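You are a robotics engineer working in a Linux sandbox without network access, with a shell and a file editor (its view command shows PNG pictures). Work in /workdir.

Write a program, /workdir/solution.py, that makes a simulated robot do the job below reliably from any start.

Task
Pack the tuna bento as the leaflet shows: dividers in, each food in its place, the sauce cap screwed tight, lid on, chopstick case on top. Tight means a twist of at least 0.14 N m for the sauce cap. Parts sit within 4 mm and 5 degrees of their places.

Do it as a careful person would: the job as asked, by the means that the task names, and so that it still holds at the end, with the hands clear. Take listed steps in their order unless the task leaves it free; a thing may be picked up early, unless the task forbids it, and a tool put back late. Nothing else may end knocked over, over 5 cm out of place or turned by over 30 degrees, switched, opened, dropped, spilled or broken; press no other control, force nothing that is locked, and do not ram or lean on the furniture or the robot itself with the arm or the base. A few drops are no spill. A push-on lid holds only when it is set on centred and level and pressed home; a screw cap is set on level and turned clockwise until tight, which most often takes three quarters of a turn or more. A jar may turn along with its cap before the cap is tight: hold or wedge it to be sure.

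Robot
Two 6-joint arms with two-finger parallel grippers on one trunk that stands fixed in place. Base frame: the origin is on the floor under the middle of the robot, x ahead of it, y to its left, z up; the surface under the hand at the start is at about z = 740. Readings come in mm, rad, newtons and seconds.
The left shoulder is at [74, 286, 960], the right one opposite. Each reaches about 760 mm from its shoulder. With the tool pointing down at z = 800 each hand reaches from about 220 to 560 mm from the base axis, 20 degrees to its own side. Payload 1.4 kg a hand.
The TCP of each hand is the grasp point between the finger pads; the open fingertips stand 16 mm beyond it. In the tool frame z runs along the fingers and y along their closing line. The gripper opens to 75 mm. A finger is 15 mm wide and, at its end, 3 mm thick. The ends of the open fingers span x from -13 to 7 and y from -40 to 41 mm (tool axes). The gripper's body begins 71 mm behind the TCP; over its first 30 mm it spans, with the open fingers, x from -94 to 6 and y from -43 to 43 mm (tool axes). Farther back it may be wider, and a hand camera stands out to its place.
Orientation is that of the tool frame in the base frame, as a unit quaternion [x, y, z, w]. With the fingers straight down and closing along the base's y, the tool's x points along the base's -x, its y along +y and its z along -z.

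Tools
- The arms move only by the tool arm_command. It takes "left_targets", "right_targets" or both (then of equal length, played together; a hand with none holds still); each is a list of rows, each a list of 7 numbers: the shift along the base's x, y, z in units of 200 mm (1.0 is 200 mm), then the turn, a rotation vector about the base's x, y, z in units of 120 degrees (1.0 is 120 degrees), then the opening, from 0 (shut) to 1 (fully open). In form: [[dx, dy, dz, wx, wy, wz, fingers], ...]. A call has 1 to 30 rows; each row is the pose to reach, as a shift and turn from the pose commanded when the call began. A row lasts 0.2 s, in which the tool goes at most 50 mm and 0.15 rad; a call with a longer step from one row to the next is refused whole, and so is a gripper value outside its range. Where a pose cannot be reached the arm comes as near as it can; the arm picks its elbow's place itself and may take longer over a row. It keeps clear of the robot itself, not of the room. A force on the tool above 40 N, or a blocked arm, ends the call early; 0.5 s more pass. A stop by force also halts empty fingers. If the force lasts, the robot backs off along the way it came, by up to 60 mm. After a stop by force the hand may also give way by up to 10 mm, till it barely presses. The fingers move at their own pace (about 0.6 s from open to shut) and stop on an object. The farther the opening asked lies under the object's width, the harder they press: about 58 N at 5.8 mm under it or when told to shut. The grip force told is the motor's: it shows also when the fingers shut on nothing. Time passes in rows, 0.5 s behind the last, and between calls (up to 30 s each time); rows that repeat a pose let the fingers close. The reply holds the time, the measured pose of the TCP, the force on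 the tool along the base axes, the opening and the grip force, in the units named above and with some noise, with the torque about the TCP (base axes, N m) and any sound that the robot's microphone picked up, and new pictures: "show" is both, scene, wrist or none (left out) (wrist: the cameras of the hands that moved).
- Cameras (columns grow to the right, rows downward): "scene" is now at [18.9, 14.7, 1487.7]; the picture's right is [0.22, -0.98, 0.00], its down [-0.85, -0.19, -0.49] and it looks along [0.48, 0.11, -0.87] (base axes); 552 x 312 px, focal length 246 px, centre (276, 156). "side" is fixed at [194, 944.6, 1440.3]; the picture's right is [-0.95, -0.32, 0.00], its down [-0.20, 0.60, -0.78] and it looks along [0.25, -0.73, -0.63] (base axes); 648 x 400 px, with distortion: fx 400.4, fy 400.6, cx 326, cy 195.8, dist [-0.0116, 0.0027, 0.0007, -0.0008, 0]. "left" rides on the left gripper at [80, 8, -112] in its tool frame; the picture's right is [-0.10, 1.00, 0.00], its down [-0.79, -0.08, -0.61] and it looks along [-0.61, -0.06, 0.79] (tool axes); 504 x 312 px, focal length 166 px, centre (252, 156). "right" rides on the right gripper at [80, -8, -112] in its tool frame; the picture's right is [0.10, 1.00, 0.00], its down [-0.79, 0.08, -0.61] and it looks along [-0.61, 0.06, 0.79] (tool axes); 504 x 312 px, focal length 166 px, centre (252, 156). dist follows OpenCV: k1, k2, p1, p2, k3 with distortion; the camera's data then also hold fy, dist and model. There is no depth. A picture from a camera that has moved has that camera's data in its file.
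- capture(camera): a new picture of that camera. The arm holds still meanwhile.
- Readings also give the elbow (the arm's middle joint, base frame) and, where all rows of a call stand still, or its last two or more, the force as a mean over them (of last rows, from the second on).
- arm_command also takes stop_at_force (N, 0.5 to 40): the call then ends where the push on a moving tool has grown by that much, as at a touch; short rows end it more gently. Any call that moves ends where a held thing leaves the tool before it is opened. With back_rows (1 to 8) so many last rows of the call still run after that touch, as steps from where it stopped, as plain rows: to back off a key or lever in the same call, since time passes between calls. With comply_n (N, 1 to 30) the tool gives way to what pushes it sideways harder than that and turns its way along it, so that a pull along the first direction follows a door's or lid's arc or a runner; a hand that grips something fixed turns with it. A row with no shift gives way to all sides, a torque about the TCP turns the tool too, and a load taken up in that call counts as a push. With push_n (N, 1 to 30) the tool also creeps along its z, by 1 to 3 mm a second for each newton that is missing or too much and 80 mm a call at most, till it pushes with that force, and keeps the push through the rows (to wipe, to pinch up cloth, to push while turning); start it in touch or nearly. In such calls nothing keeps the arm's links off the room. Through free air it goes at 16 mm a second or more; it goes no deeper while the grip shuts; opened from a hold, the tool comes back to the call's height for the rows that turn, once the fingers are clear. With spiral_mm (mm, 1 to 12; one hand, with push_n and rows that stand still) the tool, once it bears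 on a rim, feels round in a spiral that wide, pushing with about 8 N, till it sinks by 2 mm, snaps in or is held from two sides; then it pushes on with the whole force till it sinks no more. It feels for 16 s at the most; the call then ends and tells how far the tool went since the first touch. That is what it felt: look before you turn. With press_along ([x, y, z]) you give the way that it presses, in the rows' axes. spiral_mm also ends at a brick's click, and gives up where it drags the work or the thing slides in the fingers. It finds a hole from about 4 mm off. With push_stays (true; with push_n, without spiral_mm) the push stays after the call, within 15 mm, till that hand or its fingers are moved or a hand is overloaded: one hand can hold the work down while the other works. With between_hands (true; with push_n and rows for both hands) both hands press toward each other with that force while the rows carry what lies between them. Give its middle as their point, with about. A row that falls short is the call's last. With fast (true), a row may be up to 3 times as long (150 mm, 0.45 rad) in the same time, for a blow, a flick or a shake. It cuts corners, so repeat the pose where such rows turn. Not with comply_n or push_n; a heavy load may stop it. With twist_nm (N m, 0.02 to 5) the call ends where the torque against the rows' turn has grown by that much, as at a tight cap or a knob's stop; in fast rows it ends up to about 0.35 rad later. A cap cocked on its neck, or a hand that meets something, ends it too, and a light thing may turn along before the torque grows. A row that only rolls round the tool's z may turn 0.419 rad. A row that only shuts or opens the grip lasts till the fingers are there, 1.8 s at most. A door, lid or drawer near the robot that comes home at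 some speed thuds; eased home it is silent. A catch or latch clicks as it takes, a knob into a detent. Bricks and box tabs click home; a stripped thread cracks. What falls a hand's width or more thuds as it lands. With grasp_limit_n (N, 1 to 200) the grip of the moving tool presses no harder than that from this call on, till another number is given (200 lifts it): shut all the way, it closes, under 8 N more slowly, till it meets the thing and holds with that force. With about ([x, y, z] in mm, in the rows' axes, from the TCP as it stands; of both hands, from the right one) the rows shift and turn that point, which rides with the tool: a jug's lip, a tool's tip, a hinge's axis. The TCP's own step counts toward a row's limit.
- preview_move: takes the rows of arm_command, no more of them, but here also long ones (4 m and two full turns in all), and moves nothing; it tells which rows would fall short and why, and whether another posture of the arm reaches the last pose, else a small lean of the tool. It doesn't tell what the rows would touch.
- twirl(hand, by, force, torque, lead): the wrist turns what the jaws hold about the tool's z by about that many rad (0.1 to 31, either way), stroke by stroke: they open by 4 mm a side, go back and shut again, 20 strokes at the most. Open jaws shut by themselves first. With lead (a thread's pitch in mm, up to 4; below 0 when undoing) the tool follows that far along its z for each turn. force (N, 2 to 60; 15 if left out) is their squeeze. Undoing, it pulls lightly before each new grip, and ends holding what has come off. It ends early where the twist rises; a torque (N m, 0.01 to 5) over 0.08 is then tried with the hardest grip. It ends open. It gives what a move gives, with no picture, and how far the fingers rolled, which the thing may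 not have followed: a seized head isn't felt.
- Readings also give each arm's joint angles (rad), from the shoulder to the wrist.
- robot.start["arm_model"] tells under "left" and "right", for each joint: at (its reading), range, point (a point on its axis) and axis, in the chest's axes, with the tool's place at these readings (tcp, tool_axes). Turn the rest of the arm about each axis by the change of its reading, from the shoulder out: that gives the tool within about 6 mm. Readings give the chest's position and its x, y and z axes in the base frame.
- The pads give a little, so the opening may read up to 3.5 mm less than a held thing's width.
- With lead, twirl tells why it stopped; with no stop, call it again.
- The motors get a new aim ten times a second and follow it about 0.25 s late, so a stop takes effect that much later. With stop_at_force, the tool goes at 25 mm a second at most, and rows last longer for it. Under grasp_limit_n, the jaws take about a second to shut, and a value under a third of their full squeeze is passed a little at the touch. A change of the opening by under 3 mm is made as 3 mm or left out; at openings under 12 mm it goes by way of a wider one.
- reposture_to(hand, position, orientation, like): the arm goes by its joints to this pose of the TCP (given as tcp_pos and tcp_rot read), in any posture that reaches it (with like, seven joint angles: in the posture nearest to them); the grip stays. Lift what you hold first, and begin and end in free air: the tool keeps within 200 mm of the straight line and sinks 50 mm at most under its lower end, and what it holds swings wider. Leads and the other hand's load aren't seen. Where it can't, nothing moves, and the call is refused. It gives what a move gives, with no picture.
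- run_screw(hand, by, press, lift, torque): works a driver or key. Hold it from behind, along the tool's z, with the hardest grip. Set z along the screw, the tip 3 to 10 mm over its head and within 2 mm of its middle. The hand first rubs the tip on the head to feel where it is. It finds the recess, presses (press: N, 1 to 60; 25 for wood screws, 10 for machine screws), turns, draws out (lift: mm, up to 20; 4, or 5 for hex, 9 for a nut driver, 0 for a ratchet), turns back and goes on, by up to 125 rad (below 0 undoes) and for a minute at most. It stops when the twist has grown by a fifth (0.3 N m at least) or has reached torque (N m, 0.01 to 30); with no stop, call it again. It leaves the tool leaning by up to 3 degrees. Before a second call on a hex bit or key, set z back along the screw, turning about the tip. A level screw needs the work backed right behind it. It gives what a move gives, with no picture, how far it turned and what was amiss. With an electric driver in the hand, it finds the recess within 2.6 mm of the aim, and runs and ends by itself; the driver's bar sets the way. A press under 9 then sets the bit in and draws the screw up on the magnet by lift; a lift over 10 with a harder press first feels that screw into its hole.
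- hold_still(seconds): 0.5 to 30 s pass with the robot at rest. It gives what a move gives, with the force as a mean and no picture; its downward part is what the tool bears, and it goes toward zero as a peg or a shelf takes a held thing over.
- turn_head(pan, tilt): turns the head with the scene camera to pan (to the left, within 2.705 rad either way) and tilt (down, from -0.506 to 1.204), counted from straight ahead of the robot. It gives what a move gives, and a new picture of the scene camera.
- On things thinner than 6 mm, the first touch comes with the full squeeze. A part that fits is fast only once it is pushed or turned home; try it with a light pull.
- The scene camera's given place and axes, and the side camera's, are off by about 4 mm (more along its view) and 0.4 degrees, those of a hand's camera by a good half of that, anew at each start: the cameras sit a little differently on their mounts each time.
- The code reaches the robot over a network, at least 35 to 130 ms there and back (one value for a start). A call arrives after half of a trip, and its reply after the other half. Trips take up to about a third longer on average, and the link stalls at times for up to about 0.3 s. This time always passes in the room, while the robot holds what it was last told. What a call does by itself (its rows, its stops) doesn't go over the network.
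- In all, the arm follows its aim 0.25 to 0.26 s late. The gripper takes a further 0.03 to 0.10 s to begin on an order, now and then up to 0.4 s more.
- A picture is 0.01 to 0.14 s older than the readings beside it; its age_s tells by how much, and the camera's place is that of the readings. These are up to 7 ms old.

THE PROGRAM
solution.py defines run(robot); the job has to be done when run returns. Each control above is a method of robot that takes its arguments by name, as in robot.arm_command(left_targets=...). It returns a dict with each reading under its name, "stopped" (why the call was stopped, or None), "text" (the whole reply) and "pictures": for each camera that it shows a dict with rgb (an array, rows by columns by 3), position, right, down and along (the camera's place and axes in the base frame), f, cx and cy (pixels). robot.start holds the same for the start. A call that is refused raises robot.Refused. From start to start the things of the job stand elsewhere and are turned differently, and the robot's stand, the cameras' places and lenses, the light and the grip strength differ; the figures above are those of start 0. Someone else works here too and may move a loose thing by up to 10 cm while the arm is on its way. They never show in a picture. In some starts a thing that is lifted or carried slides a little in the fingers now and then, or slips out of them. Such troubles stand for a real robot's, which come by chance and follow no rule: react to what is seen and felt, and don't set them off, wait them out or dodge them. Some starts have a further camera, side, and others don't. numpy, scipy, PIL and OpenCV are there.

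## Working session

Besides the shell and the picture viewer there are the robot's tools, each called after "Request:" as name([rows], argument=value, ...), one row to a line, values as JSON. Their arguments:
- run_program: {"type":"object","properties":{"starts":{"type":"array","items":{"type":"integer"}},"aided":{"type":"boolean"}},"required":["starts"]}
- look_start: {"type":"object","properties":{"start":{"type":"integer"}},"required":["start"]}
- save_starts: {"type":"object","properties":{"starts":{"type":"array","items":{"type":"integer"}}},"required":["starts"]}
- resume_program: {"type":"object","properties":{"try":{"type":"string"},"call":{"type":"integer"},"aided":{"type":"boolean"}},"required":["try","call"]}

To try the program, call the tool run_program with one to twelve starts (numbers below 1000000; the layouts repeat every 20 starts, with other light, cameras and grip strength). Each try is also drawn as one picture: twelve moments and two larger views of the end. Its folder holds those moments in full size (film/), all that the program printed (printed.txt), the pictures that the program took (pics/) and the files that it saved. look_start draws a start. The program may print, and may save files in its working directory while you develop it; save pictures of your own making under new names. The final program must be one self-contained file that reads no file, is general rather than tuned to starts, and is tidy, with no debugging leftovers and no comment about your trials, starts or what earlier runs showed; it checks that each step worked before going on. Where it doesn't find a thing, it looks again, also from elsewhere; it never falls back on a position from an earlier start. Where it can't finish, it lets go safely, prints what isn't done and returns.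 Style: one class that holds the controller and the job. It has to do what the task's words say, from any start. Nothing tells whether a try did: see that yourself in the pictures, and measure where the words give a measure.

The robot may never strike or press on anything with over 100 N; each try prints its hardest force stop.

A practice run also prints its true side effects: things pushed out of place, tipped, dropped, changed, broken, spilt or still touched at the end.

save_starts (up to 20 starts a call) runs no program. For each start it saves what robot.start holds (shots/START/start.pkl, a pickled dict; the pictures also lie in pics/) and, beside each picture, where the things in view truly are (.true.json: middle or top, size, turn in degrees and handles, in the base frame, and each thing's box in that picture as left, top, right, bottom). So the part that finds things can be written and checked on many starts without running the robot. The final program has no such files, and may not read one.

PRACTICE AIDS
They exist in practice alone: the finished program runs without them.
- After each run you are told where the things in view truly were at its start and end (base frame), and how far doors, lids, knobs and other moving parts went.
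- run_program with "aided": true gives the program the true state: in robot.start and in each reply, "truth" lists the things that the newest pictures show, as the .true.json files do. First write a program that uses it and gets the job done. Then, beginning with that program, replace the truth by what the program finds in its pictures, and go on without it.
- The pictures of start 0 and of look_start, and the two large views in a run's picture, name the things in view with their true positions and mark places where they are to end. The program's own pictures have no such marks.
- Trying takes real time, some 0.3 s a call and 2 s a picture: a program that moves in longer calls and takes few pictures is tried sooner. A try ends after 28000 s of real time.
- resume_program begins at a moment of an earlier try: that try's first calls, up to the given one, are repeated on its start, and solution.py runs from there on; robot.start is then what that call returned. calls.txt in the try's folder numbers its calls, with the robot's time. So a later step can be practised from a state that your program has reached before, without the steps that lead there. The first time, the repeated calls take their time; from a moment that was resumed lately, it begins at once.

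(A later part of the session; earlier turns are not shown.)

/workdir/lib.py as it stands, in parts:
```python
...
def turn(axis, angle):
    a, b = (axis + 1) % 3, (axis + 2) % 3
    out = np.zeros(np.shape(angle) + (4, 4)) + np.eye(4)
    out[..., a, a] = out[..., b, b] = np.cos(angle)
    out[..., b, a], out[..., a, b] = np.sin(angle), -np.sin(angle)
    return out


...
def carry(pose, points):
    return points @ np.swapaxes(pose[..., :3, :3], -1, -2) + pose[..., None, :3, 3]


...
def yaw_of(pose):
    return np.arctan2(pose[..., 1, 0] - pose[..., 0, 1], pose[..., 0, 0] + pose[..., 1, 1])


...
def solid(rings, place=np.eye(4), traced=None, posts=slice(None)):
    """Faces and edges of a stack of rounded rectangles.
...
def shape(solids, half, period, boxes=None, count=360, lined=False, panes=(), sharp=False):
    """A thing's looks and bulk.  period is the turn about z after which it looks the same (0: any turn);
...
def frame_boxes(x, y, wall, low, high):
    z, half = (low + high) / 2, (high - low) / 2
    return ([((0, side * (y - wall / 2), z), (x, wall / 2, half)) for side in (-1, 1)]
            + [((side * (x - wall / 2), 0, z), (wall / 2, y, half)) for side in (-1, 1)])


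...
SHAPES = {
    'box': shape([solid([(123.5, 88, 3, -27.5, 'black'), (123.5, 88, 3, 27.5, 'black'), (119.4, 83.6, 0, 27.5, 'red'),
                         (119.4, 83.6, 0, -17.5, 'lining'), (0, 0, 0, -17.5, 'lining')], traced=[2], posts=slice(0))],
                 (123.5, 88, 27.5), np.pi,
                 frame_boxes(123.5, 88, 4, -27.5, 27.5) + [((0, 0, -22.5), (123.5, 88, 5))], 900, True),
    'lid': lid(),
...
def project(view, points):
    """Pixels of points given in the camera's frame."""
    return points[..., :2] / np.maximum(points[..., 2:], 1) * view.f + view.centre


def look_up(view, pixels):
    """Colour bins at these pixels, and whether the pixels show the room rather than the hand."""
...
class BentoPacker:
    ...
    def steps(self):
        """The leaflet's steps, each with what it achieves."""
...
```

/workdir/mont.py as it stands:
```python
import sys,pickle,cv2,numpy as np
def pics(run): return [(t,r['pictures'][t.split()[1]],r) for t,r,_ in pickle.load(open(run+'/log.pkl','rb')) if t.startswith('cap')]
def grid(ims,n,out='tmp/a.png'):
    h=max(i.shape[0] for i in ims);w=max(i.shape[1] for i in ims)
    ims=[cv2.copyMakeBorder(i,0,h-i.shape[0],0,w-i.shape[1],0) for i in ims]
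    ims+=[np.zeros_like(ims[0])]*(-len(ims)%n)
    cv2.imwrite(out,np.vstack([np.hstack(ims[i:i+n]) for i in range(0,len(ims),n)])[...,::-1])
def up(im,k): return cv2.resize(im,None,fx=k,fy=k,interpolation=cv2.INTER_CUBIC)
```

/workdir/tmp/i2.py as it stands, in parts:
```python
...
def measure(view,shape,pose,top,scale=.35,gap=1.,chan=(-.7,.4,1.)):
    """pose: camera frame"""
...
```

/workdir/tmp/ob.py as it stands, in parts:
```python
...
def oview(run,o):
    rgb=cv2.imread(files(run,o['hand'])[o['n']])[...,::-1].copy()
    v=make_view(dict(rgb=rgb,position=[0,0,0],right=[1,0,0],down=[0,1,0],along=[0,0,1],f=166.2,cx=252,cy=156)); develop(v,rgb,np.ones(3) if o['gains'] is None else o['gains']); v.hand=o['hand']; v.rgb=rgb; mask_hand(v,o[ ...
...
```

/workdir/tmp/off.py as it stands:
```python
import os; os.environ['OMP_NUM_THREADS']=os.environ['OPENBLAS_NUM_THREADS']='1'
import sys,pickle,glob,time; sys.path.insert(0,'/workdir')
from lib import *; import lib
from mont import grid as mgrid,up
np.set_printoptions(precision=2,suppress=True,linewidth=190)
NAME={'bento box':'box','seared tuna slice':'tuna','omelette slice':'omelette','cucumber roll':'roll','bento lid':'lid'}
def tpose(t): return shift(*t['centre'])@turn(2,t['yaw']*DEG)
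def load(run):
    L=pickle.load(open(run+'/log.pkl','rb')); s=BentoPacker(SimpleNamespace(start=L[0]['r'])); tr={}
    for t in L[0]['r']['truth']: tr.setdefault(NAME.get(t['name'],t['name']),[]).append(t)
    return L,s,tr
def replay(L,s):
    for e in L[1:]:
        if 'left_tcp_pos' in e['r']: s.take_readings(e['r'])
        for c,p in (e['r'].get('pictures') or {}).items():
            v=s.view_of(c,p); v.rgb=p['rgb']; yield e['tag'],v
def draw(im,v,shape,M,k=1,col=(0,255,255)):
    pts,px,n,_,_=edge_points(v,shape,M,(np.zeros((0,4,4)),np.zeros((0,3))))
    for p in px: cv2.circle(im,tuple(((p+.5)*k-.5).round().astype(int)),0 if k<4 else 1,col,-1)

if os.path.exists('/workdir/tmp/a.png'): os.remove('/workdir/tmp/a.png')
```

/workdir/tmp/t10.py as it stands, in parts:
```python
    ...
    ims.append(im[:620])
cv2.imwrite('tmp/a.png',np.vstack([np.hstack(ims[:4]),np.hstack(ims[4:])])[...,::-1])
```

```bash
cd /workdir && cat harness.py && cat tmp/i1.py tmp/i2.py tmp/ob.py
```

```text
# ======== dev harness
import sys, pickle, time, traceback
np.set_printoptions(precision=1, suppress=True, linewidth=170)
NAME={'closed box':'box','bento box':'box','seared tuna slice':'tuna','omelette slice':'omelette','cucumber roll':'roll','bento lid':'lid'}
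U=np.array([1,1,1,1/DEG,1/DEG,1/DEG])
def tpose(t): return shift(*t['centre'])@turn(2,t['yaw']*DEG)
class Tap:
    def __init__(s,robot): s._r=robot; s.start=robot.start; s.Refused=robot.Refused; s.n=0; s.t=robot.start.get('t',0); s.last=dict(robot.start); s.f=open('calls.pkl','wb'); s.packer=None
    def __getattr__(s,name):
        def call(**kw):
            s.n+=1
            try: r=getattr(s._r,name)(**kw)
            except s.Refused as e: print(f'[{s.n}] REFUSED',name,str(e)[:200]); raise
            s.last.update({k:v for k,v in r.items() if k!='pictures'}); s.t=r.get('t',s.t); s.pics=r.get('pictures')
            odd={k:v for k,v in r.items() if 'out of reach' in k or 'sound' in k or 'hear' in k or (k=='stopped' and v)}
            if 'push_n' in kw: odd=r['text'].split('chest')[-1][-400:]
            if odd: print(f'[{s.n}] t={s.t}',name,str(odd)[:400])
            pickle.dump((s.n,name,kw,{k:v for k,v in r.items() if k not in('pictures','truth')}),s.f); s.f.flush()
            return r
        return call
class Dev(BentoPacker):
    def __init__(s,robot):
        s.obs=open('obs.pkl','wb'); s.quiet=False; s.t0=time.time(); super().__init__(Tap(robot))
    def say(s,*a): print(f'[{s.robot.n}] t={s.robot.t:.0f}',*a)
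    def truth(s,kind): return [t for t in s.robot.last.get('truth',[]) if NAME.get(t['name'],t['name'])==kind]
    def of(s,kind): return [t for t in s.things if t.kind==kind]
    def from_truth(s):
        for kind in set(KINDS):
            for th,t in zip(s.of(kind),sorted(s.truth(kind),key=lambda t:-t['centre'][0])):
                P=tpose(t); flat=t['tilt']==0; s.assume(th,P,s.spread(th,P,4,.6 if flat else 3,.005 if flat else .03 if t['tilt']<5 else .3,.03))
        s.set_room(shift(*s.of('long divider')[0].pose[:3,3]))
    def view_of(s,camera,picture):
        v=super().view_of(camera,picture); v.n=s.robot.n; v.camera=camera; v.width=s.arms[camera].width if camera in s.arms else 0; v.gains=np.median(s.gains.get(camera,[np.ones(3)])[-9:],0); return v
    def observe(s,view,thing,*a,**k):
        rows=np.r_[:78,thing.rows]; M0,J=s.expect(view,thing); cov=J@s.cov[np.ix_(rows,rows)]@J.T; blocks=s.blocks(s.camera(view),[thing])
        ok=super().observe(view,thing,*a,**k); M1,_=s.expect(view,thing)
        pickle.dump(dict(n=view.n,hand=view.hand,width=view.width,gains=view.gains,kind=thing.kind,held=thing.holder,stats=s.stats[:2],M0=M0,M1=M1,cov=cov,ok=ok,blocks=blocks,cam=s.camera(view)),s.obs); s.obs.flush()
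        if not(s.quiet and ok): s.say(' see',thing.kind,thing.holder or '',untwist(inv(M0)@M1)*U if ok else 'FAILED %.2f %.2f'%s.stats[:2])
        return ok
    def layout(s):
        T=pickle.load(open('/workdir/tmp/truths.pkl','rb')); box=lambda L:np.array([t['centre'] for t in L if t['name']=='bento box'][0])
        return min(range(20),key=lambda n:norm(box(T[n])-box(s.robot.start['truth'])))
    def force(s,hand='left'): return np.array(s.robot.last.get(hand+'_mean force',s.robot.last[hand+'_ft_force']))
    def save(s,name):
        pickle.dump({k:v for k,v in vars(s).items() if k not in('robot','obs','t0')},open(name+'.state','wb')); s.say('state saved',name); open(name+'.stamp','w').write(repr((s.robot.t,list(s.robot.last['left_tcp_pos']))))
    def load(s,path):
        d=pickle.load(open(path,'rb')); new=s.things; vars(s).update(d)
        for a in s.arms.values(): vars(a).setdefault('gaps',[])
        for t,n in zip(s.things,new): v={**vars(n),**vars(t)}; vars(t).clear(); vars(t).update(v); t.shape=SHAPES[t.kind]
    def pick(s,th,way):
        if th.holder!=way.hand:
            g=way.grip; T=s.where(th)@g.pose; a=untwist(inv(g.pose)@g.held)[3:]/DEG
            s.say('PICK',th.kind,way.hand,s.where(th)[:3,3],'tilt %.0f tool tilt %.0f askew %.0f open %.0f/%.0f cost %.1f/%.1f'%(tilt_of(s.where(th))/DEG,tilt_of(T@FLIP)/DEG,norm(a),g.opening,g.width,g.cost,way.cost),'->',way.goal[:3,3],'yaw %.0f tilt %.0f'%(yaw_of(way.goal)/DEG,tilt_of(way.goal)/DEG))
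        return super().pick(th,way)
    def true_off(s,th):
        T=s.truth(th.kind); B=s.truth('box')
        if not T or not B or th.place is None: return ''
        B=tpose(B[0]); B=B@turn(2,np.pi*(B[:3,0]@s.where(s.box)[:3,0]<0)); t=min(T,key=lambda t:norm(t['centre']-(B@th.place)[:3,3])); d=inv(th.place)@inv(B)@tpose(t)
        return 'true %s yaw %.0f tilt %.0f'%(d[:3,3].round(0),wrap(yaw_of(d),np.pi)/DEG*bool(th.shape.period),t['tilt'])
    def sits(s,th):
        ok=super().sits(th)
        if th.holder=='box' and not th.doubtful and(getattr(th,'said',None) is None or th.said[0]!=ok or norm(th.said[1]-th.pose[:3,3])>1):
            th.said=ok,th.pose[:3,3]; d=inv(th.place)@th.pose; s.say('SITS' if ok else 'OFF',th.kind,d[:3,3],'yaw %.1f tilt %.1f'%(wrap(yaw_of(d),np.pi)/DEG*bool(th.shape.period),tilt_of(d)/DEG),s.true_off(th))
        return ok
    def grasp(s,h,th,g):
        m=s.miss(h,s.where(th)@g.pose)*U
        try: super().grasp(h,th,g)
        finally: s.say(' grasp miss',m,'width',s.arms[h].width,'force',s.robot.last.get(h+'_grip_force'))
    def release(s,h,goal,holder,sw):
        th=s.held(h); th.said=None
        if holder: s.say(' release',untwist(inv(s.frame(holder)@goal)@s.where(th))*U,'width',s.arms[h].width)
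        return super().release(h,goal,holder,sw)
    def gauge(s,b,w): s.say(' GAUGE',w,[t['tilt'] for t in sorted(s.truth('rice ball'),key=lambda t:norm(t['centre']-s.where(b)[:3,3]))[:1]]); super().gauge(b,w)
    def offsets(s,th,goal):
        h=super().offsets(th,goal); s.say(' height %.1f'%h[:,2].max(),untwist(inv(s.where(s.box)@goal)@s.where(th))*U,s.force()); return h
    def back_off(s):
        s.setbacks=getattr(s,'setbacks',0)+1; s.say('setback',s.setbacks)
        if s.setbacks>LIMIT: raise KeyError('too many setbacks')
        super().back_off()
    def table_views(s,count):
        s.sweeps=getattr(s,'sweeps',0)+1; s.say('table views')
        if s.sweeps>LIMIT+1: raise KeyError('too many sweeps')
        return super().table_views(count)
    def look_for(s,th,p,r,c):
        s.merits=[]; n=s.robot.n; ok=super().look_for(th,p,r,c); s.say(' look for',th.kind,p,r,'from',n,'ok' if ok else 'FAILED',*['%.2f'%m for m in sorted(s.merits)[:-4:-1]],'' if th.pose is None else 'tilt %.0f'%(tilt_of(s.where(th))/DEG)); return ok
    def noted(s,thing,each,found):
        if not s.quiet: s.say(' noted',thing.kind,each.pose[:3,3],'tilt %.0f share %.2f outline %.2f merit %.0f'%(tilt_of(each.pose)/DEG,each.share,each.outline,each.merit))
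    def error(s,th):
        T=[t for t in s.robot.last.get('truth',[]) if NAME.get(t['name'],t['name'])==th.kind] or [t for t in s.robot.start.get('truth',[]) if NAME.get(t['name'],t['name'])==th.kind]
        if th.pose is None: return th.kind+' MISSING'
        if not T: return ''
        P=s.where(th); t=min(T,key=lambda t:norm(t['centre']-P[:3,3])); d=P[:3,3]-t['centre']; tl=tilt_of(P)/DEG; dy=abs(wrap(yaw_of(P)-t['yaw']*DEG,np.pi))/DEG*bool(th.shape.period)
        return f"{th.kind} off {norm(d[:2]):.0f} dz {d[2]:.0f} tilt {tl:.0f}/{t['tilt']:.0f} yaw {dy:.0f}" if norm(d[:2])>20 or abs(tl-t['tilt'])>8 or(dy>8 and tl<45) else ''
MOCK=False; LIMIT=2
def phases(s):
    def pack(*kinds): return lambda:[s.pack(k) for k in kinds]
    return dict(survey=s.survey,box=lambda:s.attempt('box',s.place_box),dividers=pack('long divider','short divider'),fan=lambda:s.attempt('fan',s.face_fan),
        tuna=pack('tuna'),omelette=pack('omelette'),rice=pack('rice ball'),cups=pack('ginger cup','bean cup'),rolls=pack('roll'),pot=pack('pot'),
        cap=lambda:s.attempt('cap',s.seal_pot),check=lambda:s.attempt('check',s.check_over),lid=pack('lid'),case=pack('case'))
def go(s,*names):
    for name in names or phases(s):
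        s.say('=====',name); s.setbacks=s.sweeps=0; phases(s)[name](); s.save(name); s.done=name
def resume(s):
    import glob
    for f in sorted(glob.glob('/workdir/runs/*/*.stamp'))[::-1]:
        if open(f).read()==repr((s.robot.start['t'],list(s.robot.start['left_tcp_pos']))):
            s.load(f[:-5]+'state'); s.quiet=True; s.say('loaded',f); N=list(phases(s)); name=f.split('/')[-1][:-6]
            return N[N.index(name)+1:] if name in N else N
    return list(phases(s))
def run(robot):
    import contextlib
    s=Dev(robot); s.done=''; err=''
    with open('log.txt','w',buffering=1) as f, contextlib.redirect_stdout(sys.stdout if MOCK else f):
        try: experiment(s)
        except Exception: print(traceback.format_exc()); err=traceback.format_exc().splitlines()[-1]
    s.say('done',s.done,err,'real',round(time.time()-s.t0),'cpu',round(time.process_time()))
from ob import *
import re,collections
np.set_printoptions(precision=1,suppress=True,linewidth=170)
def samples(run_id):
    out=[]
    for run in sorted(glob.glob(f'runs/{run_id}_start*')):
        O=collections.defaultdict(list)
        for o in stream(run+'/obs.pkl'): O[o['n']].append(o)
        for l in open(run+'/log.txt'):
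            m=re.search(r'^\[(\d+)\].* (SITS|OFF) (.*?) \[(.*?)\] yaw (\S+) tilt (\S+) true \[(.*?)\] yaw (\S+) tilt (\S+)',l)
            if not m or 'divider' in m[3] or float(m[9])>10: continue
            n=int(m[1]); e=np.array(m[4].split(),float); t=np.array(m[7].split(),float)
            B=[o for o in O[n] if o['kind']=='box' and o['ok']]; T=[o for o in O[n] if o['kind']==m[3] and o['ok']]
            if not B or not T or norm(e-t)>8: continue
            best=None
            for o in T:
                P=inv(B[-1]['M1'])@o['M1']
                for f in (0,np.pi):
                    for x,y,_ in PLACES[m[3]]:
                        pl=turn(2,f)@shift(x,y,P[2,3]); d=norm((inv(pl)@P)[:2,3]-e[:2])
                        if best is None or d<best[0]: best=d,o,pl
            d,o,pl=best
            if d>1.2: continue
            eye=inv(o['M1'])[:3,3]
            out.append(dict(run=run,n=n,kind=m[3],o=o,box=B[-1]['M1'],place=pl,e=e,t=t,eyaw=float(m[5]),tyaw=float(m[8]),aside=norm(eye[:2])))
    return out
if __name__=='__main__':
    S=samples('031'); pickle.dump(S,open('tmp/insp.pkl','wb')); print(collections.Counter((s['kind'],s['aside']<15) for s in S))
from ob import *
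import collections
np.set_printoptions(precision=1,suppress=True,linewidth=170)
S=pickle.load(open('tmp/insp.pkl','rb'))
def outline(shape):
    x,y,z=shape.half
    if not shape.period:
        a=np.arange(48)*np.pi/24; n=np.c_[np.cos(a),np.sin(a)]; return n*x,n
    u=np.linspace(-.6,.6,12); o=np.ones(12)
    p=np.r_[np.c_[o*x,u*y],np.c_[u*x,o*y]]; n=np.repeat(np.eye(2),12,0)
    return np.r_[p,-p],np.r_[n,-n]
def measure(view,shape,pose,top,scale=.35,gap=1.,chan=(-.7,.4,1.)):
    """pose: camera frame"""
    p,n=outline(shape); steps=np.arange(-14,12.01,.25)
    bright=np.log(view.green+12)
    step=np.zeros(3); 
    for span in (6,1.5):
        P=pose@twist([step[0],step[1],0,0,0,step[2]])
        xy=p[:,None]+n[:,None]*steps[:,None]; px=project(view,carry(P,np.concatenate([xy,np.full(xy.shape[:2]+(1,),top)],-1).reshape(-1,3))).reshape(len(p),-1,2).astype(np.float32)
        I=cv2.remap(view.green,px[...,0],px[...,1],cv2.INTER_CUBIC,borderMode=cv2.BORDER_REPLICATE)
        k=int(gap*4); fall=np.tanh((np.roll(I,k,1)-np.roll(I,-k,1))/(scale*np.quantile(I[:,40:56],.85)))
        dx,dy,yaw,inset=grid(np.linspace(-span,span,13),np.linspace(-span,span,13),np.linspace(-span,span,7)/50*bool(shape.period),np.arange(-.5,2.6,.5))
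        at=np.c_[dx,dy,yaw,inset]@np.c_[n,p[:,0]*n[:,1]-p[:,1]*n[:,0],-np.ones(len(p))].T
        sc=fall[np.arange(len(p)),np.clip(np.rint((at+14)*4).astype(int),0,len(steps)-1)].mean(1)
        w=np.exp((sc-sc.max())/.012); b=np.average(np.c_[dx,dy,yaw,inset],0,w); step=step+b[:3]
    return pose@twist([step[0],step[1],0,0,0,step[2]]),sc.max(),b[3]
if __name__=='__main__':
  for scale,gap in ((.35,1.),(.6,1.),(.6,1.5),(1.5,1.)):
    R=collections.defaultdict(list)
    for s in S:
        if s['aside']>15: continue
        v=oview(s['run'],s['o']); v.green=cv2.GaussianBlur(v.rgb[...,1].astype(np.float32),(0,0),.6); sh=SHAPES[s['kind']]
        M,sc,ins=measure(v,sh,s['o']['M1'],sh.half[2]*(.3 if 'rice' in s['kind'] else 1),scale,gap)
        d=inv(s['place'])@inv(s['box'])@M; s['new']=d[:2,3]; s['M']=M
        R[s['kind']].append(np.r_[d[:2,3]-s['t'][:2],s['e'][:2]-s['t'][:2],(wrap(yaw_of(d),np.pi)/DEG-s['tyaw'])*bool(sh.period),sc,ins])
    print(scale,gap)
    for k,a in R.items():
        a=np.array(a); print(f'  {k:12s} n {len(a):2d} new mean {a[:,:2].mean(0)} sd {a[:,:2].std(0)} max {norm(a[:,:2],axis=1).max():.1f} yaw {a[:,4].std():.1f} | old {a[:,2:4].mean(0)} sd {a[:,2:4].std(0)} | score min {a[:,5].min():.2f} inset {a[:,6].mean():.1f}')
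from off import *
import json
def stream(path):
    f=open(path,'rb')
    while True:
        try: yield pickle.load(f)
        except Exception: return
def rundir(r): return sorted(glob.glob(f'runs/{r}*'))[0]
def pic(run,n,cam):
    j=json.load(open(f'{run}/pics/{n:03d}_{cam}.json')); j=j.get('camera',j); j['rgb']=cv2.imread(f'{run}/pics/{n:03d}_{cam}.png')[...,::-1].copy(); return j
import functools
@functools.cache
def files(run,cam):
    F=sorted([f for f in glob.glob(f'{run}/pics/*_{cam}.png') if '/000_' not in f],key=lambda f:int(f.split('/')[-1].split('_')[0]))
    N=[n for n,name,kw,r in stream(run+'/calls.pkl') if kw.get('camera')==cam or (name=='turn_head' and cam=='scene')]
    return dict(zip(N[::-1],F[::-1]) if len(F)>len(N) else zip(N,F))
def oview(run,o):
    rgb=cv2.imread(files(run,o['hand'])[o['n']])[...,::-1].copy()
    v=make_view(dict(rgb=rgb,position=[0,0,0],right=[1,0,0],down=[0,1,0],along=[0,0,1],f=166.2,cx=252,cy=156)); develop(v,rgb,np.ones(3) if o['gains'] is None else o['gains']); v.hand=o['hand']; v.rgb=rgb; mask_hand(v,o['width']); return v
def show(run,o,k=2,crop=None,Ms=('M0','M1')):
    v=oview(run,o); im=up(v.rgb,k); sh=SHAPES[o['kind']]
    for M,c in zip(Ms,((0,0,255),(0,255,255))): draw(im,v,sh,o[M] if isinstance(M,str) else M,k,c)
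    if crop:
        u,w=np.clip(project(v,o['M1'][:3,3]),crop,[504-crop,312-crop]).astype(int); im=im[(w-crop)*k:(w+crop)*k,(u-crop)*k:(u+crop)*k].copy()
    cv2.putText(im,f"{run[-6:]} {o['n']} {'ok' if o['ok'] else 'FAIL'}",(3,14),0,.5,(255,255,0),1); return im
```

```bash
cd /workdir && cp -r src src_ctx10 && sed -i "s/box=B\[-1\]\['M1'\],/box=B[-1]['M1'],B=B[-1],/" tmp/i1.py && python tmp/i1.py && cat > tmp/i4.py <<'EOF'
from i2 import *
import copy,lib
def boxshape(traced):
    return shape([solid([(123.5, 88, 3, -27.5, 'black'), (123.5, 88, 3, 27.5, 'black'), (119.4, 83.6, 0, 27.5, 'red'),
                         (119.4, 83.6, 0, -17.5, 'lining'), (0, 0, 0, -17.5, 'lining')], traced=traced, posts=slice(0))],
                 (123.5, 88, 27.5), np.pi, frame_boxes(123.5, 88, 4, -27.5, 27.5) + [((0, 0, -22.5), (123.5, 88, 5))], 900, True)
# residuals of inner and outer edges at the estimate, in mm, per wall
rows=[]
for s in S:
    if s['aside']>15: continue
    v=oview(s['run'],s['o']); g=cv2.GaussianBlur(v.rgb.astype(np.float32),(0,0),.5); sh=SHAPES[s['kind']]; v.green=g[...,1].copy()
    M,sc,ins=measure(v,sh,s['o']['M1'],sh.half[2]*(.3 if 'rice' in s['kind'] else 1),1.2,1)
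    B=s['box']; f=turn(2,yaw_of(s['place'])); B=B@f
    d=inv(inv(f)@s['place'])@inv(B)@M; err=d[:2,3]-s['t'][:2]
    out=[]; steps=np.arange(-6,6.01,.25)
    for ax,sg in ((0,-1),(0,1),(1,-1),(1,1)):
        half=(123.5,88); u=np.linspace(-.9,.9,40)*half[1-ax]; P=np.zeros((40,len(steps),3)); P[...,1-ax]=u[:,None]; P[...,ax]=sg*(half[ax]+steps); P[...,2]=27.5
        px=project(v,carry(B,P.reshape(-1,3))).reshape(40,-1,2).astype(np.float32); ok=look_up(v,px)[1].all(1)
        if ok.sum()<6: out.append(np.nan); continue
        I=cv2.remap(g[...,1],px[...,0],px[...,1],cv2.INTER_CUBIC)[ok]; D=I[:,4:]-I[:,:-4]; out.append(np.median(steps[2:-2][D.argmax(1)]))
    rows.append(np.r_[err,out]); print(s['run'][-6:],s['n'],s['kind'][:6].ljust(6),'at',(inv(B)@M)[:2,3].round(0),'err',err,'outer',np.array(out))
EOF
python tmp/i4.py
```

```text
Counter({('tuna', np.True_): 29, ('tuna', np.False_): 27, ('omelette', np.True_): 15, ('rice ball', np.True_): 11, ('ginger cup', np.True_): 6, ('bean cup', np.True_): 6, ('roll', np.True_): 6, ('omelette', np.False_): 5, ('ginger cup', np.False_): 5, ('rice ball', np.False_): 4, ('roll', np.False_): 3, ('bean cup', np.False_): 1})
start0 304 tuna   at [-23.  43.] err [-1.1 -0.1] outer [ 0.  -3.2 -1.5 -1. ]
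start0 349 tuna   at [25. 43.] err [0.3 0.2] outer [ 0.  -0.2 -0.2 -0.8]
start0 393 tuna   at [-1. 42.] err [-0.6  0.2] outer [ 0.   nan -1.  -1.2]
start0 515 omelet at [100.  44.] err [ 1.8 -0.1] outer [ nan  0.8 -2.  -1. ]
start0 546 omelet at [98. 43.] err [ 1.2 -0.6] outer [ nan  0.5 -2.  -1.2]
start0 586 omelet at [98. 43.] err [1.  0.2] outer [ nan  0.5 -2.  -1.2]
start0 674 omelet at [98. 42.] err [ 2.1 -0.1] outer [ nan  0.8 -2.5 -1. ]
start0 747 rice b at [-99.  40.] err [0.9 0.2] outer [-1.   nan -2.  -1.1]
start0 861 rice b at [-100.   41.] err [-0.7  0.7] outer [ 0.5  nan -1.8 -1.2]
start0 884 ginger at [ 17. -42.] err [-0.1 -0.2] outer [ nan -1.8 -0.4 -2.2]
start0 911 ginger at [ 17. -44.] err [ 0.1 -0.8] outer [ nan -1.8 -0.5 -2.2]
start0 969 bean c at [-20. -44.] err [-3.1 -1.2] outer [ nan -4.5 -0.5 -2. ]
start0 1002 roll   at [-98. -43.] err [-1.5 -0.7] outer [ 0.5 -4.2  0.5 -2.4]
start0 1051 roll   at [-63. -43.] err [-0.7 -1.2] outer [-0.5  nan  0.  -1.8]
start1 243 tuna   at [-23.  43.] err [0.3 0.7] outer [-1.2  nan -2.  -0.2]
start1 295 tuna   at [27. 43.] err [ 2.8 -0.1] outer [-4.6  nan -2.  -0.8]
start1 333 tuna   at [26. 44.] err [ 3.  -0.3] outer [-4.8  nan -1.8 -2.5]
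start1 426 tuna   at [27. 42.] err [ 3.5 -0. ] outer [-4.8  nan -1.8 -0.8]
start1 451 omelet at [65. 42.] err [1.1 0.1] outer [ nan -0.5 -1.8 -4.5]
start1 496 omelet at [97. 42.] err [-1.   0.7] outer [ nan -0.5 -1.5 -0.2]
start1 570 rice b at [-99.  44.] err [-2.4  0.8] outer [-0.1 -1.  -2.2  0.2]
start1 623 rice b at [-64.  42.] err [-0.1 -0.7] outer [-4.8  nan -1.8 -2.5]
start1 649 ginger at [ 18. -44.] err [ 1.2 -0. ] outer [ 0.  -0.5 -0.8  0.2]
start1 691 bean c at [-18. -43.] err [-1.   0.2] outer [ 0.2  nan -1.  -1. ]
start1 723 roll   at [-99. -41.] err [-1.  -1.6] outer [ 0.5 -3.5 -1.  -1.5]
start1 775 roll   at [-64. -43.] err [-0.8 -0.9] outer [-4.   nan -0.9 -1. ]
start2 332 tuna   at [-24.  41.] err [-1.6  0.5] outer [-0.2 -3.2 -1.2 -1.2]
start2 359 tuna   at [-24.  43.] err [-1.2  0.1] outer [-0.1 -3.2 -1.5 -1.2]
start2 410 tuna   at [23. 43.] err [-1.  -0.1] outer [-1.   nan -1.5 -1.2]
start2 455 tuna   at [ 1. 42.] err [-2.8  0.2] outer [ 0.   nan -1.2 -0.9]
start2 503 omelet at [66. 44.] err [1.9 0.3] outer [ nan -0.2 -3.5 -1. ]
start2 609 tuna   at [23. 42.] err [-1.2 -0.4] outer [-0.8  nan -1.5 -1.2]
start2 664 omelet at [100.  44.] err [1.6 0.9] outer [ nan  1.  -2.8 -0.5]
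start2 726 rice b at [-99.  41.] err [-2.9  0.6] outer [ 0.5  nan -4.  -1. ]
start2 889 rice b at [-97.  42.] err [-2.4 -0.6] outer [ 0.5 -4.5 -2.5 -1.1]
start3 345 tuna   at [-21.  43.] err [-0.2  0.4] outer [-0.8  nan -5.  -1.5]
start3 388 tuna   at [-23.  42.] err [0.1 0.2] outer [ 0.1 -1.6 -4.5 -1. ]
start3 442 tuna   at [25. 44.] err [-0.6  0.3] outer [-2.8  nan -4.8 -1.5]
start3 481 tuna   at [24. 43.] err [-0.9 -0.9] outer [-2.6  nan -5.  -1.5]
start3 522 tuna   at [25. 44.] err [ 0.3 -0.7] outer [-4.1  nan -4.8 -1.5]
start3 564 tuna   at [22. 43.] err [-0.4 -0.2] outer [-0.6  nan -4.8 -1.2]
start3 615 tuna   at [24. 42.] err [-0.2 -0. ] outer [-0.8  nan -4.8 -1.2]
start3 667 tuna   at [-1. 43.] err [-0.5 -0.4] outer [-0.2  nan -5.  -1.2]
start3 721 omelet at [65. 41.] err [ 1.2 -1.9] outer [ nan -0.2 -4.2 -1.5]
start3 793 omelet at [100.  44.] err [ 1.5 -0.9] outer [ nan  0.2  5.2 -1. ]
start3 914 rice b at [-100.   45.] err [-1.9  1.1] outer [ 0.5  nan  5.5 -1. ]
start3 1022 tuna   at [-23.  45.] err [-0.3  0.6] outer [ 0.  -1.4 -4.2 -0.8]
start3 1061 ginger at [ 17. -41.] err [ 0.5 -0.3] outer [ nan -1.8 -4.5 -1.8]
start3 1119 ginger at [ 20. -42.] err [-1.   0.7] outer [-1.   nan -4.5 -2. ]
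start3 1157 bean c at [-20. -44.] err [-3.1 -0.7] outer [ nan -3.8 -4.8 -2. ]
start3 1189 roll   at [-98. -42.] err [-3.  -0.2] outer [ 0.5  nan -4.8 -2.2]
start3 1233 roll   at [-62. -43.] err [-2.4 -0.7] outer [ 0.2  nan -4.2 -2.8]
start5 286 tuna   at [-26.  44.] err [-1.4 -0.9] outer [ nan -4.5 -2.  -2. ]
start5 352 tuna   at [26. 41.] err [ 2.  -1.5] outer [-4. nan -2. -2.]
start5 403 tuna   at [ 1. 44.] err [-0.1 -0.8] outer [-1.5  nan -2.  -1.8]
start5 497 tuna   at [-25.  42.] err [-0.9 -0.4] outer [ nan -4.  -1.5 -1.5]
start5 578 omelet at [62. 42.] err [-0.1 -0.7] outer [ nan -1.2 -2.   0. ]
start5 622 rice b at [-98.  43.] err [-2.3  1.4] outer [ 0.5 -1.9 -3.8  1. ]
start7 245 tuna   at [-23.  42.] err [0.6 0.7] outer [-1.5  nan -2.  -0.2]
start7 283 tuna   at [-26.  42.] err [-0.9  1.5] outer [ nan -2.5 -2.   0.2]
start7 322 tuna   at [23. 41.] err [0.9 0.1] outer [ nan -1.  -1.5  0.2]
start7 370 tuna   at [-0. 42.] err [0.9 1.2] outer [-1.4  nan -1.8  0. ]
start7 416 omelet at [66. 40.] err [-0.4  0.1] outer [ nan -1.  -1.5  0.2]
start7 453 omelet at [66. 41.] err [-0.3  0.3] outer [ nan -1.  -1.8  0.2]
start7 490 omelet at [64. 42.] err [ 0.1 -0.3] outer [ nan -1.  -1.5  0.2]
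start7 548 omelet at [96. 43.] err [0.4 0.3] outer [ nan -4.2 -1.8  0.2]
start7 603 rice b at [-96.  41.] err [-1. -0.] outer [-2.4  nan -2.2  0.2]
start7 648 rice b at [-99.  43.] err [-0.6 -0.4] outer [-0.5  nan -2.2  0.1]
start7 792 rice b at [-65.  43.] err [-0.8  1. ] outer [-1.   nan -1.8  0. ]
start7 848 ginger at [ 18. -44.] err [ 1.1 -0.8] outer [ 0.2 -4.  -0.5  0.2]
start7 906 bean c at [-16. -44.] err [0.7 0.3] outer [ nan  0.2 -1.  -0.8]
start7 934 bean c at [-17. -44.] err [ 0.6 -0.1] outer [ nan  0.2 -0.9 -0.8]
start7 970 bean c at [-18. -44.] err [1.5 0.2] outer [ nan  0.2 -1.  -0.9]
```

```bash
cd /workdir && cat > tmp/i5.py <<'EOF'
from i2 import *
want=[('start2',726),('start1',426),('start0',969),('start0',674),('start3',1189),('start7',370)]
ims=[]
for r,n in want:
    s=[s for s in S if s['run'].endswith(r) and s['n']==n and s['aside']<15][0]
    v=oview(s['run'],s['o']); B=s['box']@turn(2,yaw_of(s['place'])); k=2.8
    X,Y=np.meshgrid((np.arange(int(280*k))/k-140),-(np.arange(int(200*k))/k-100))
    px=project(v,carry(B,np.c_[X.ravel(),Y.ravel(),np.full(X.size,27.5)])).reshape(X.shape+(2,)).astype(np.float32)
    im=cv2.remap(v.rgb[...,::-1],px[...,0],px[...,1],cv2.INTER_CUBIC); im=(255*(im/255.)**.7).astype(np.uint8)
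    for hx,hy,c in ((119.4,83.6,(255,255,0)),(123.5,88,(0,255,0))):
        for t in np.linspace(-1,1,25):
            for p in ((t*hx,hy),(t*hx,-hy),(hx,t*hy),(-hx,t*hy)): cv2.circle(im,(int(round((p[0]+140)*k)),int(round((100-p[1])*k))),0,c,-1)
    cv2.putText(im,f'{r} {n}',(3,14),0,.5,(255,255,0),1); ims.append(im)
cv2.imwrite('tmp/a.png',np.vstack([np.hstack(ims[i:i+2]) for i in (0,2,4)]))
EOF
python tmp/i5.py
```

```text
(no output)
```

View /workdir/tmp/a.png

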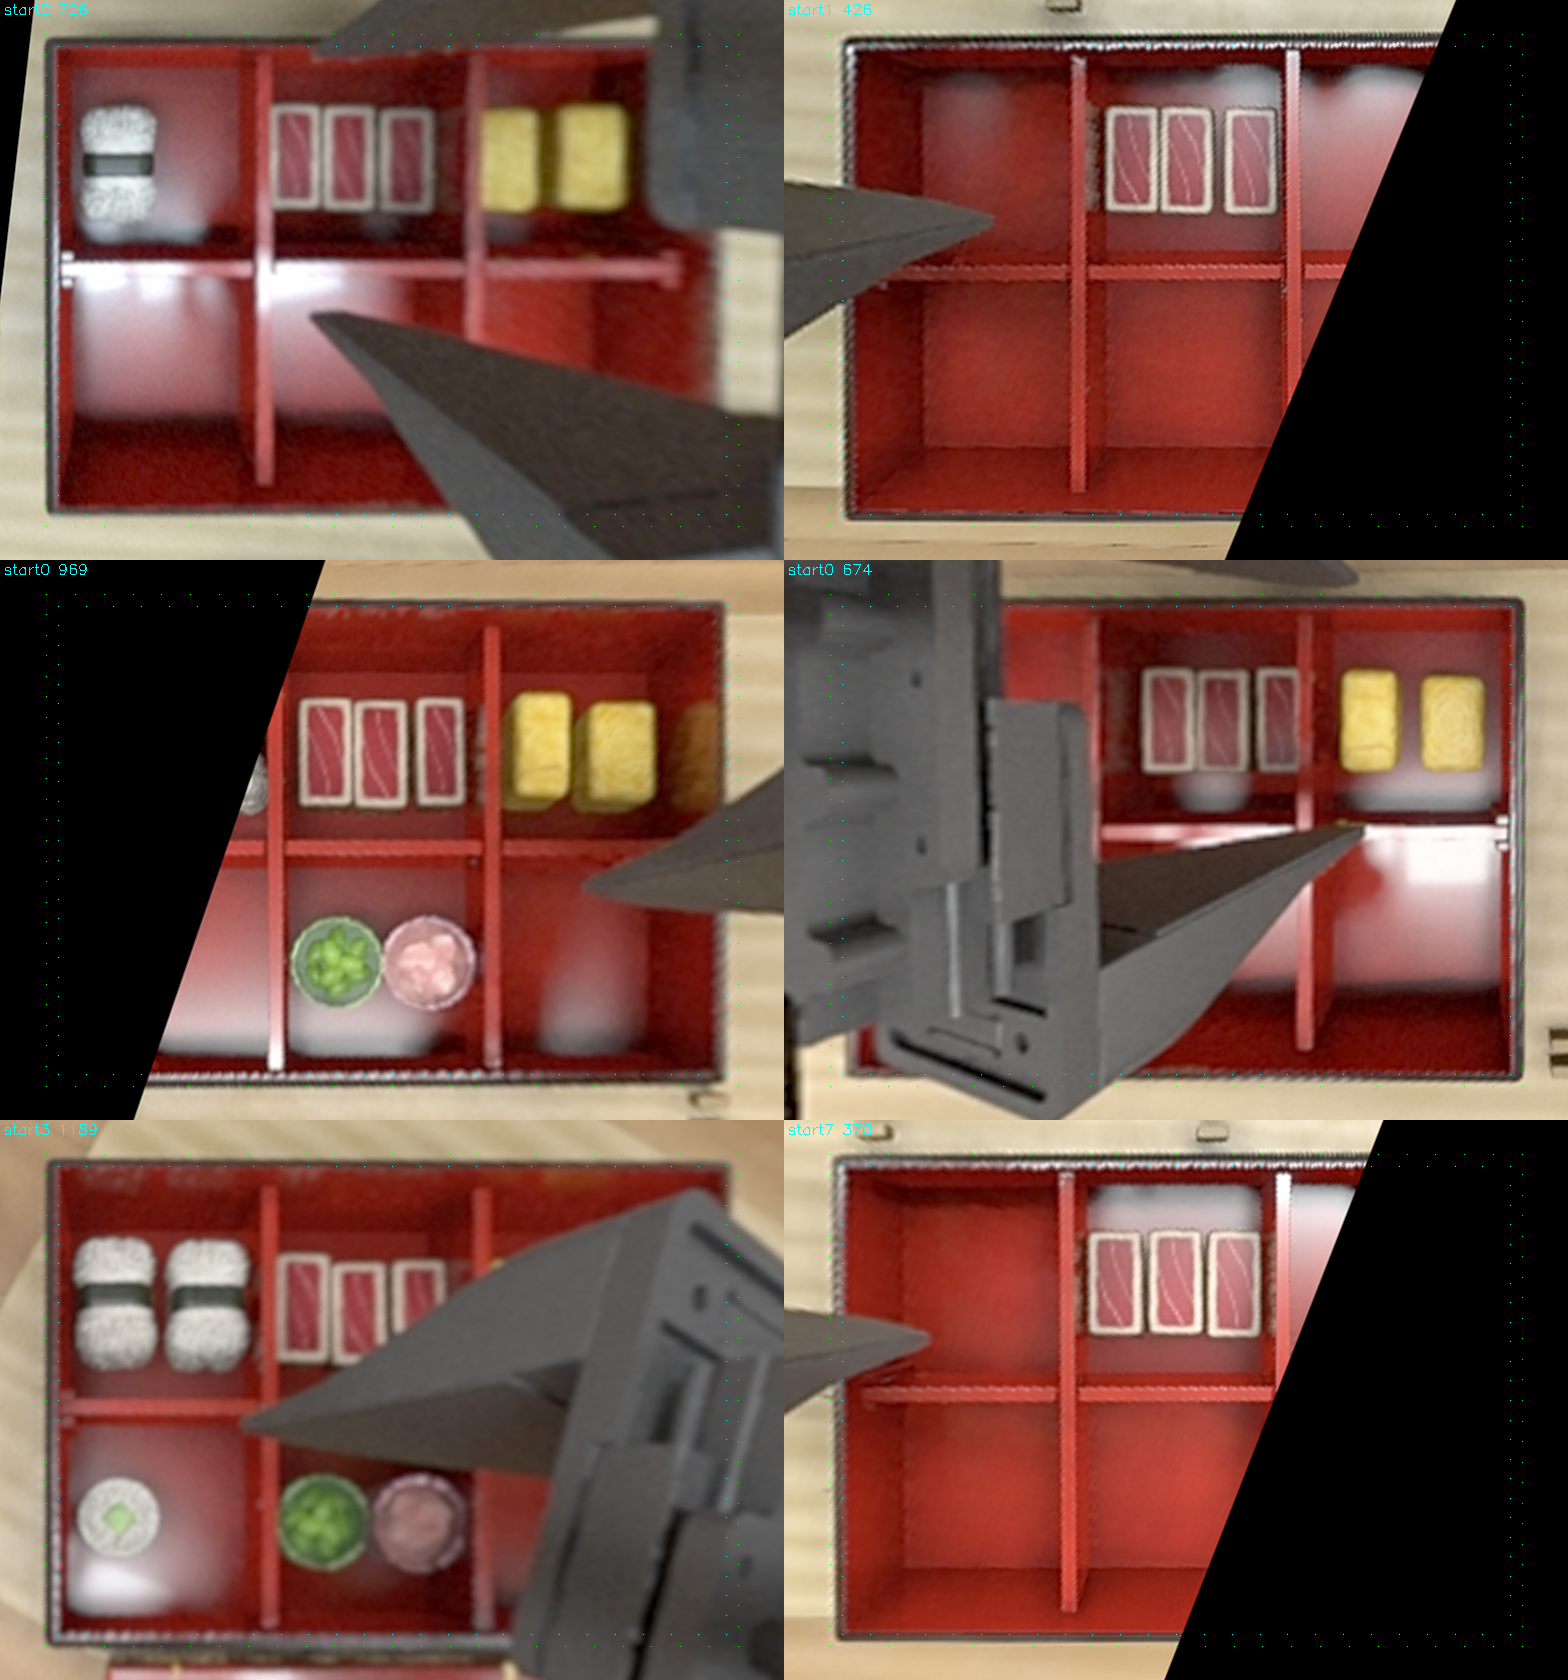

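```bash
cd /workdir && grep -h "SITS.*divider" runs/031_start*/log.txt | sed 's/.*SITS//' | awk '{print $1,$2,$(NF-7),$(NF-6),$(NF-5),$(NF-4),$(NF-3),$(NF-2),$(NF-1),$NF}' | sort | uniq -c | sort -rn | head -20; cat tmp/ed.py; cat tmp/off.py | head -30; python - <<'EOF'
import pickle
T=pickle.load(open('/workdir/tmp/truths.pkl','rb'))
print(T[0][0]); print(T[0][1])
EOF
```

```text
      3 long divider true [-1. 0. 0.] yaw 0 tilt 0
      2 short divider true [-1. 1. 0.] yaw 0 tilt 0
      1 short divider true [1. 0. 0.] yaw 1 tilt 0
      1 short divider true [1. 0. 0.] yaw 0 tilt 0
      1 short divider true [0. 1. 0.] yaw 0 tilt 0
      1 short divider true [-1. -0. 0.] yaw 0 tilt 0
      1 short divider true [-0. 1. 0.] yaw 0 tilt 0
      1 short divider true [-0. 1. 0.] yaw -1 tilt 0
      1 short divider true [-0. -1. 0.] yaw 0 tilt 0
      1 short divider true [-0. -0. 0.] yaw 0 tilt 0
      1 short divider [ 1. -1. 0.] yaw 0 tilt 0
      1 short divider [ 1. -0. 0.] yaw 0 tilt 0
      1 long divider true [1. 0. 0.] yaw 1 tilt 0
      1 long divider true [0. 0. 0.] yaw 0 tilt 0
      1 long divider true [-1. -0. 0.] yaw 0 tilt 0
import os; os.chdir('/workdir')
def sub(path, old, new):
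    s=open(path).read(); assert old in s, (path, old[:60]); open(path,'w').write(s.replace(old,new,1))
def between(path, a, b, new):
    s=open(path).read(); i=s.index(a); j=s.index(b,i) if b else len(s); open(path,'w').write(s[:i]+new+s[j:])
import os; os.environ['OMP_NUM_THREADS']=os.environ['OPENBLAS_NUM_THREADS']='1'
import sys,pickle,glob,time; sys.path.insert(0,'/workdir')
from lib import *; import lib
from mont import grid as mgrid,up
np.set_printoptions(precision=2,suppress=True,linewidth=190)
NAME={'bento box':'box','seared tuna slice':'tuna','omelette slice':'omelette','cucumber roll':'roll','bento lid':'lid'}
def tpose(t): return shift(*t['centre'])@turn(2,t['yaw']*DEG)
def load(run):
    L=pickle.load(open(run+'/log.pkl','rb')); s=BentoPacker(SimpleNamespace(start=L[0]['r'])); tr={}
    for t in L[0]['r']['truth']: tr.setdefault(NAME.get(t['name'],t['name']),[]).append(t)
    return L,s,tr
def replay(L,s):
    for e in L[1:]:
        if 'left_tcp_pos' in e['r']: s.take_readings(e['r'])
        for c,p in (e['r'].get('pictures') or {}).items():
            v=s.view_of(c,p); v.rgb=p['rgb']; yield e['tag'],v
def draw(im,v,shape,M,k=1,col=(0,255,255)):
    pts,px,n,_,_=edge_points(v,shape,M,(np.zeros((0,4,4)),np.zeros((0,3))))
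    for p in px: cv2.circle(im,tuple(((p+.5)*k-.5).round().astype(int)),0 if k<4 else 1,col,-1)

if os.path.exists('/workdir/tmp/a.png'): os.remove('/workdir/tmp/a.png')
{'name': 'bean cup', 'centre': [575.0, -388.0, 757.0], 'size': [35.0, 35.0, 26.0], 'yaw': -12.0, 'tilt': 20.0, 'foot_top_z': [738.0, 777.0]}
{'name': 'bento box', 'centre': [547.0, 22.0, 775.0], 'size': [247.0, 176.0, 55.0], 'yaw': -180.0, 'tilt': 1.0, 'foot_top_z': [745.0, 806.0]}
```

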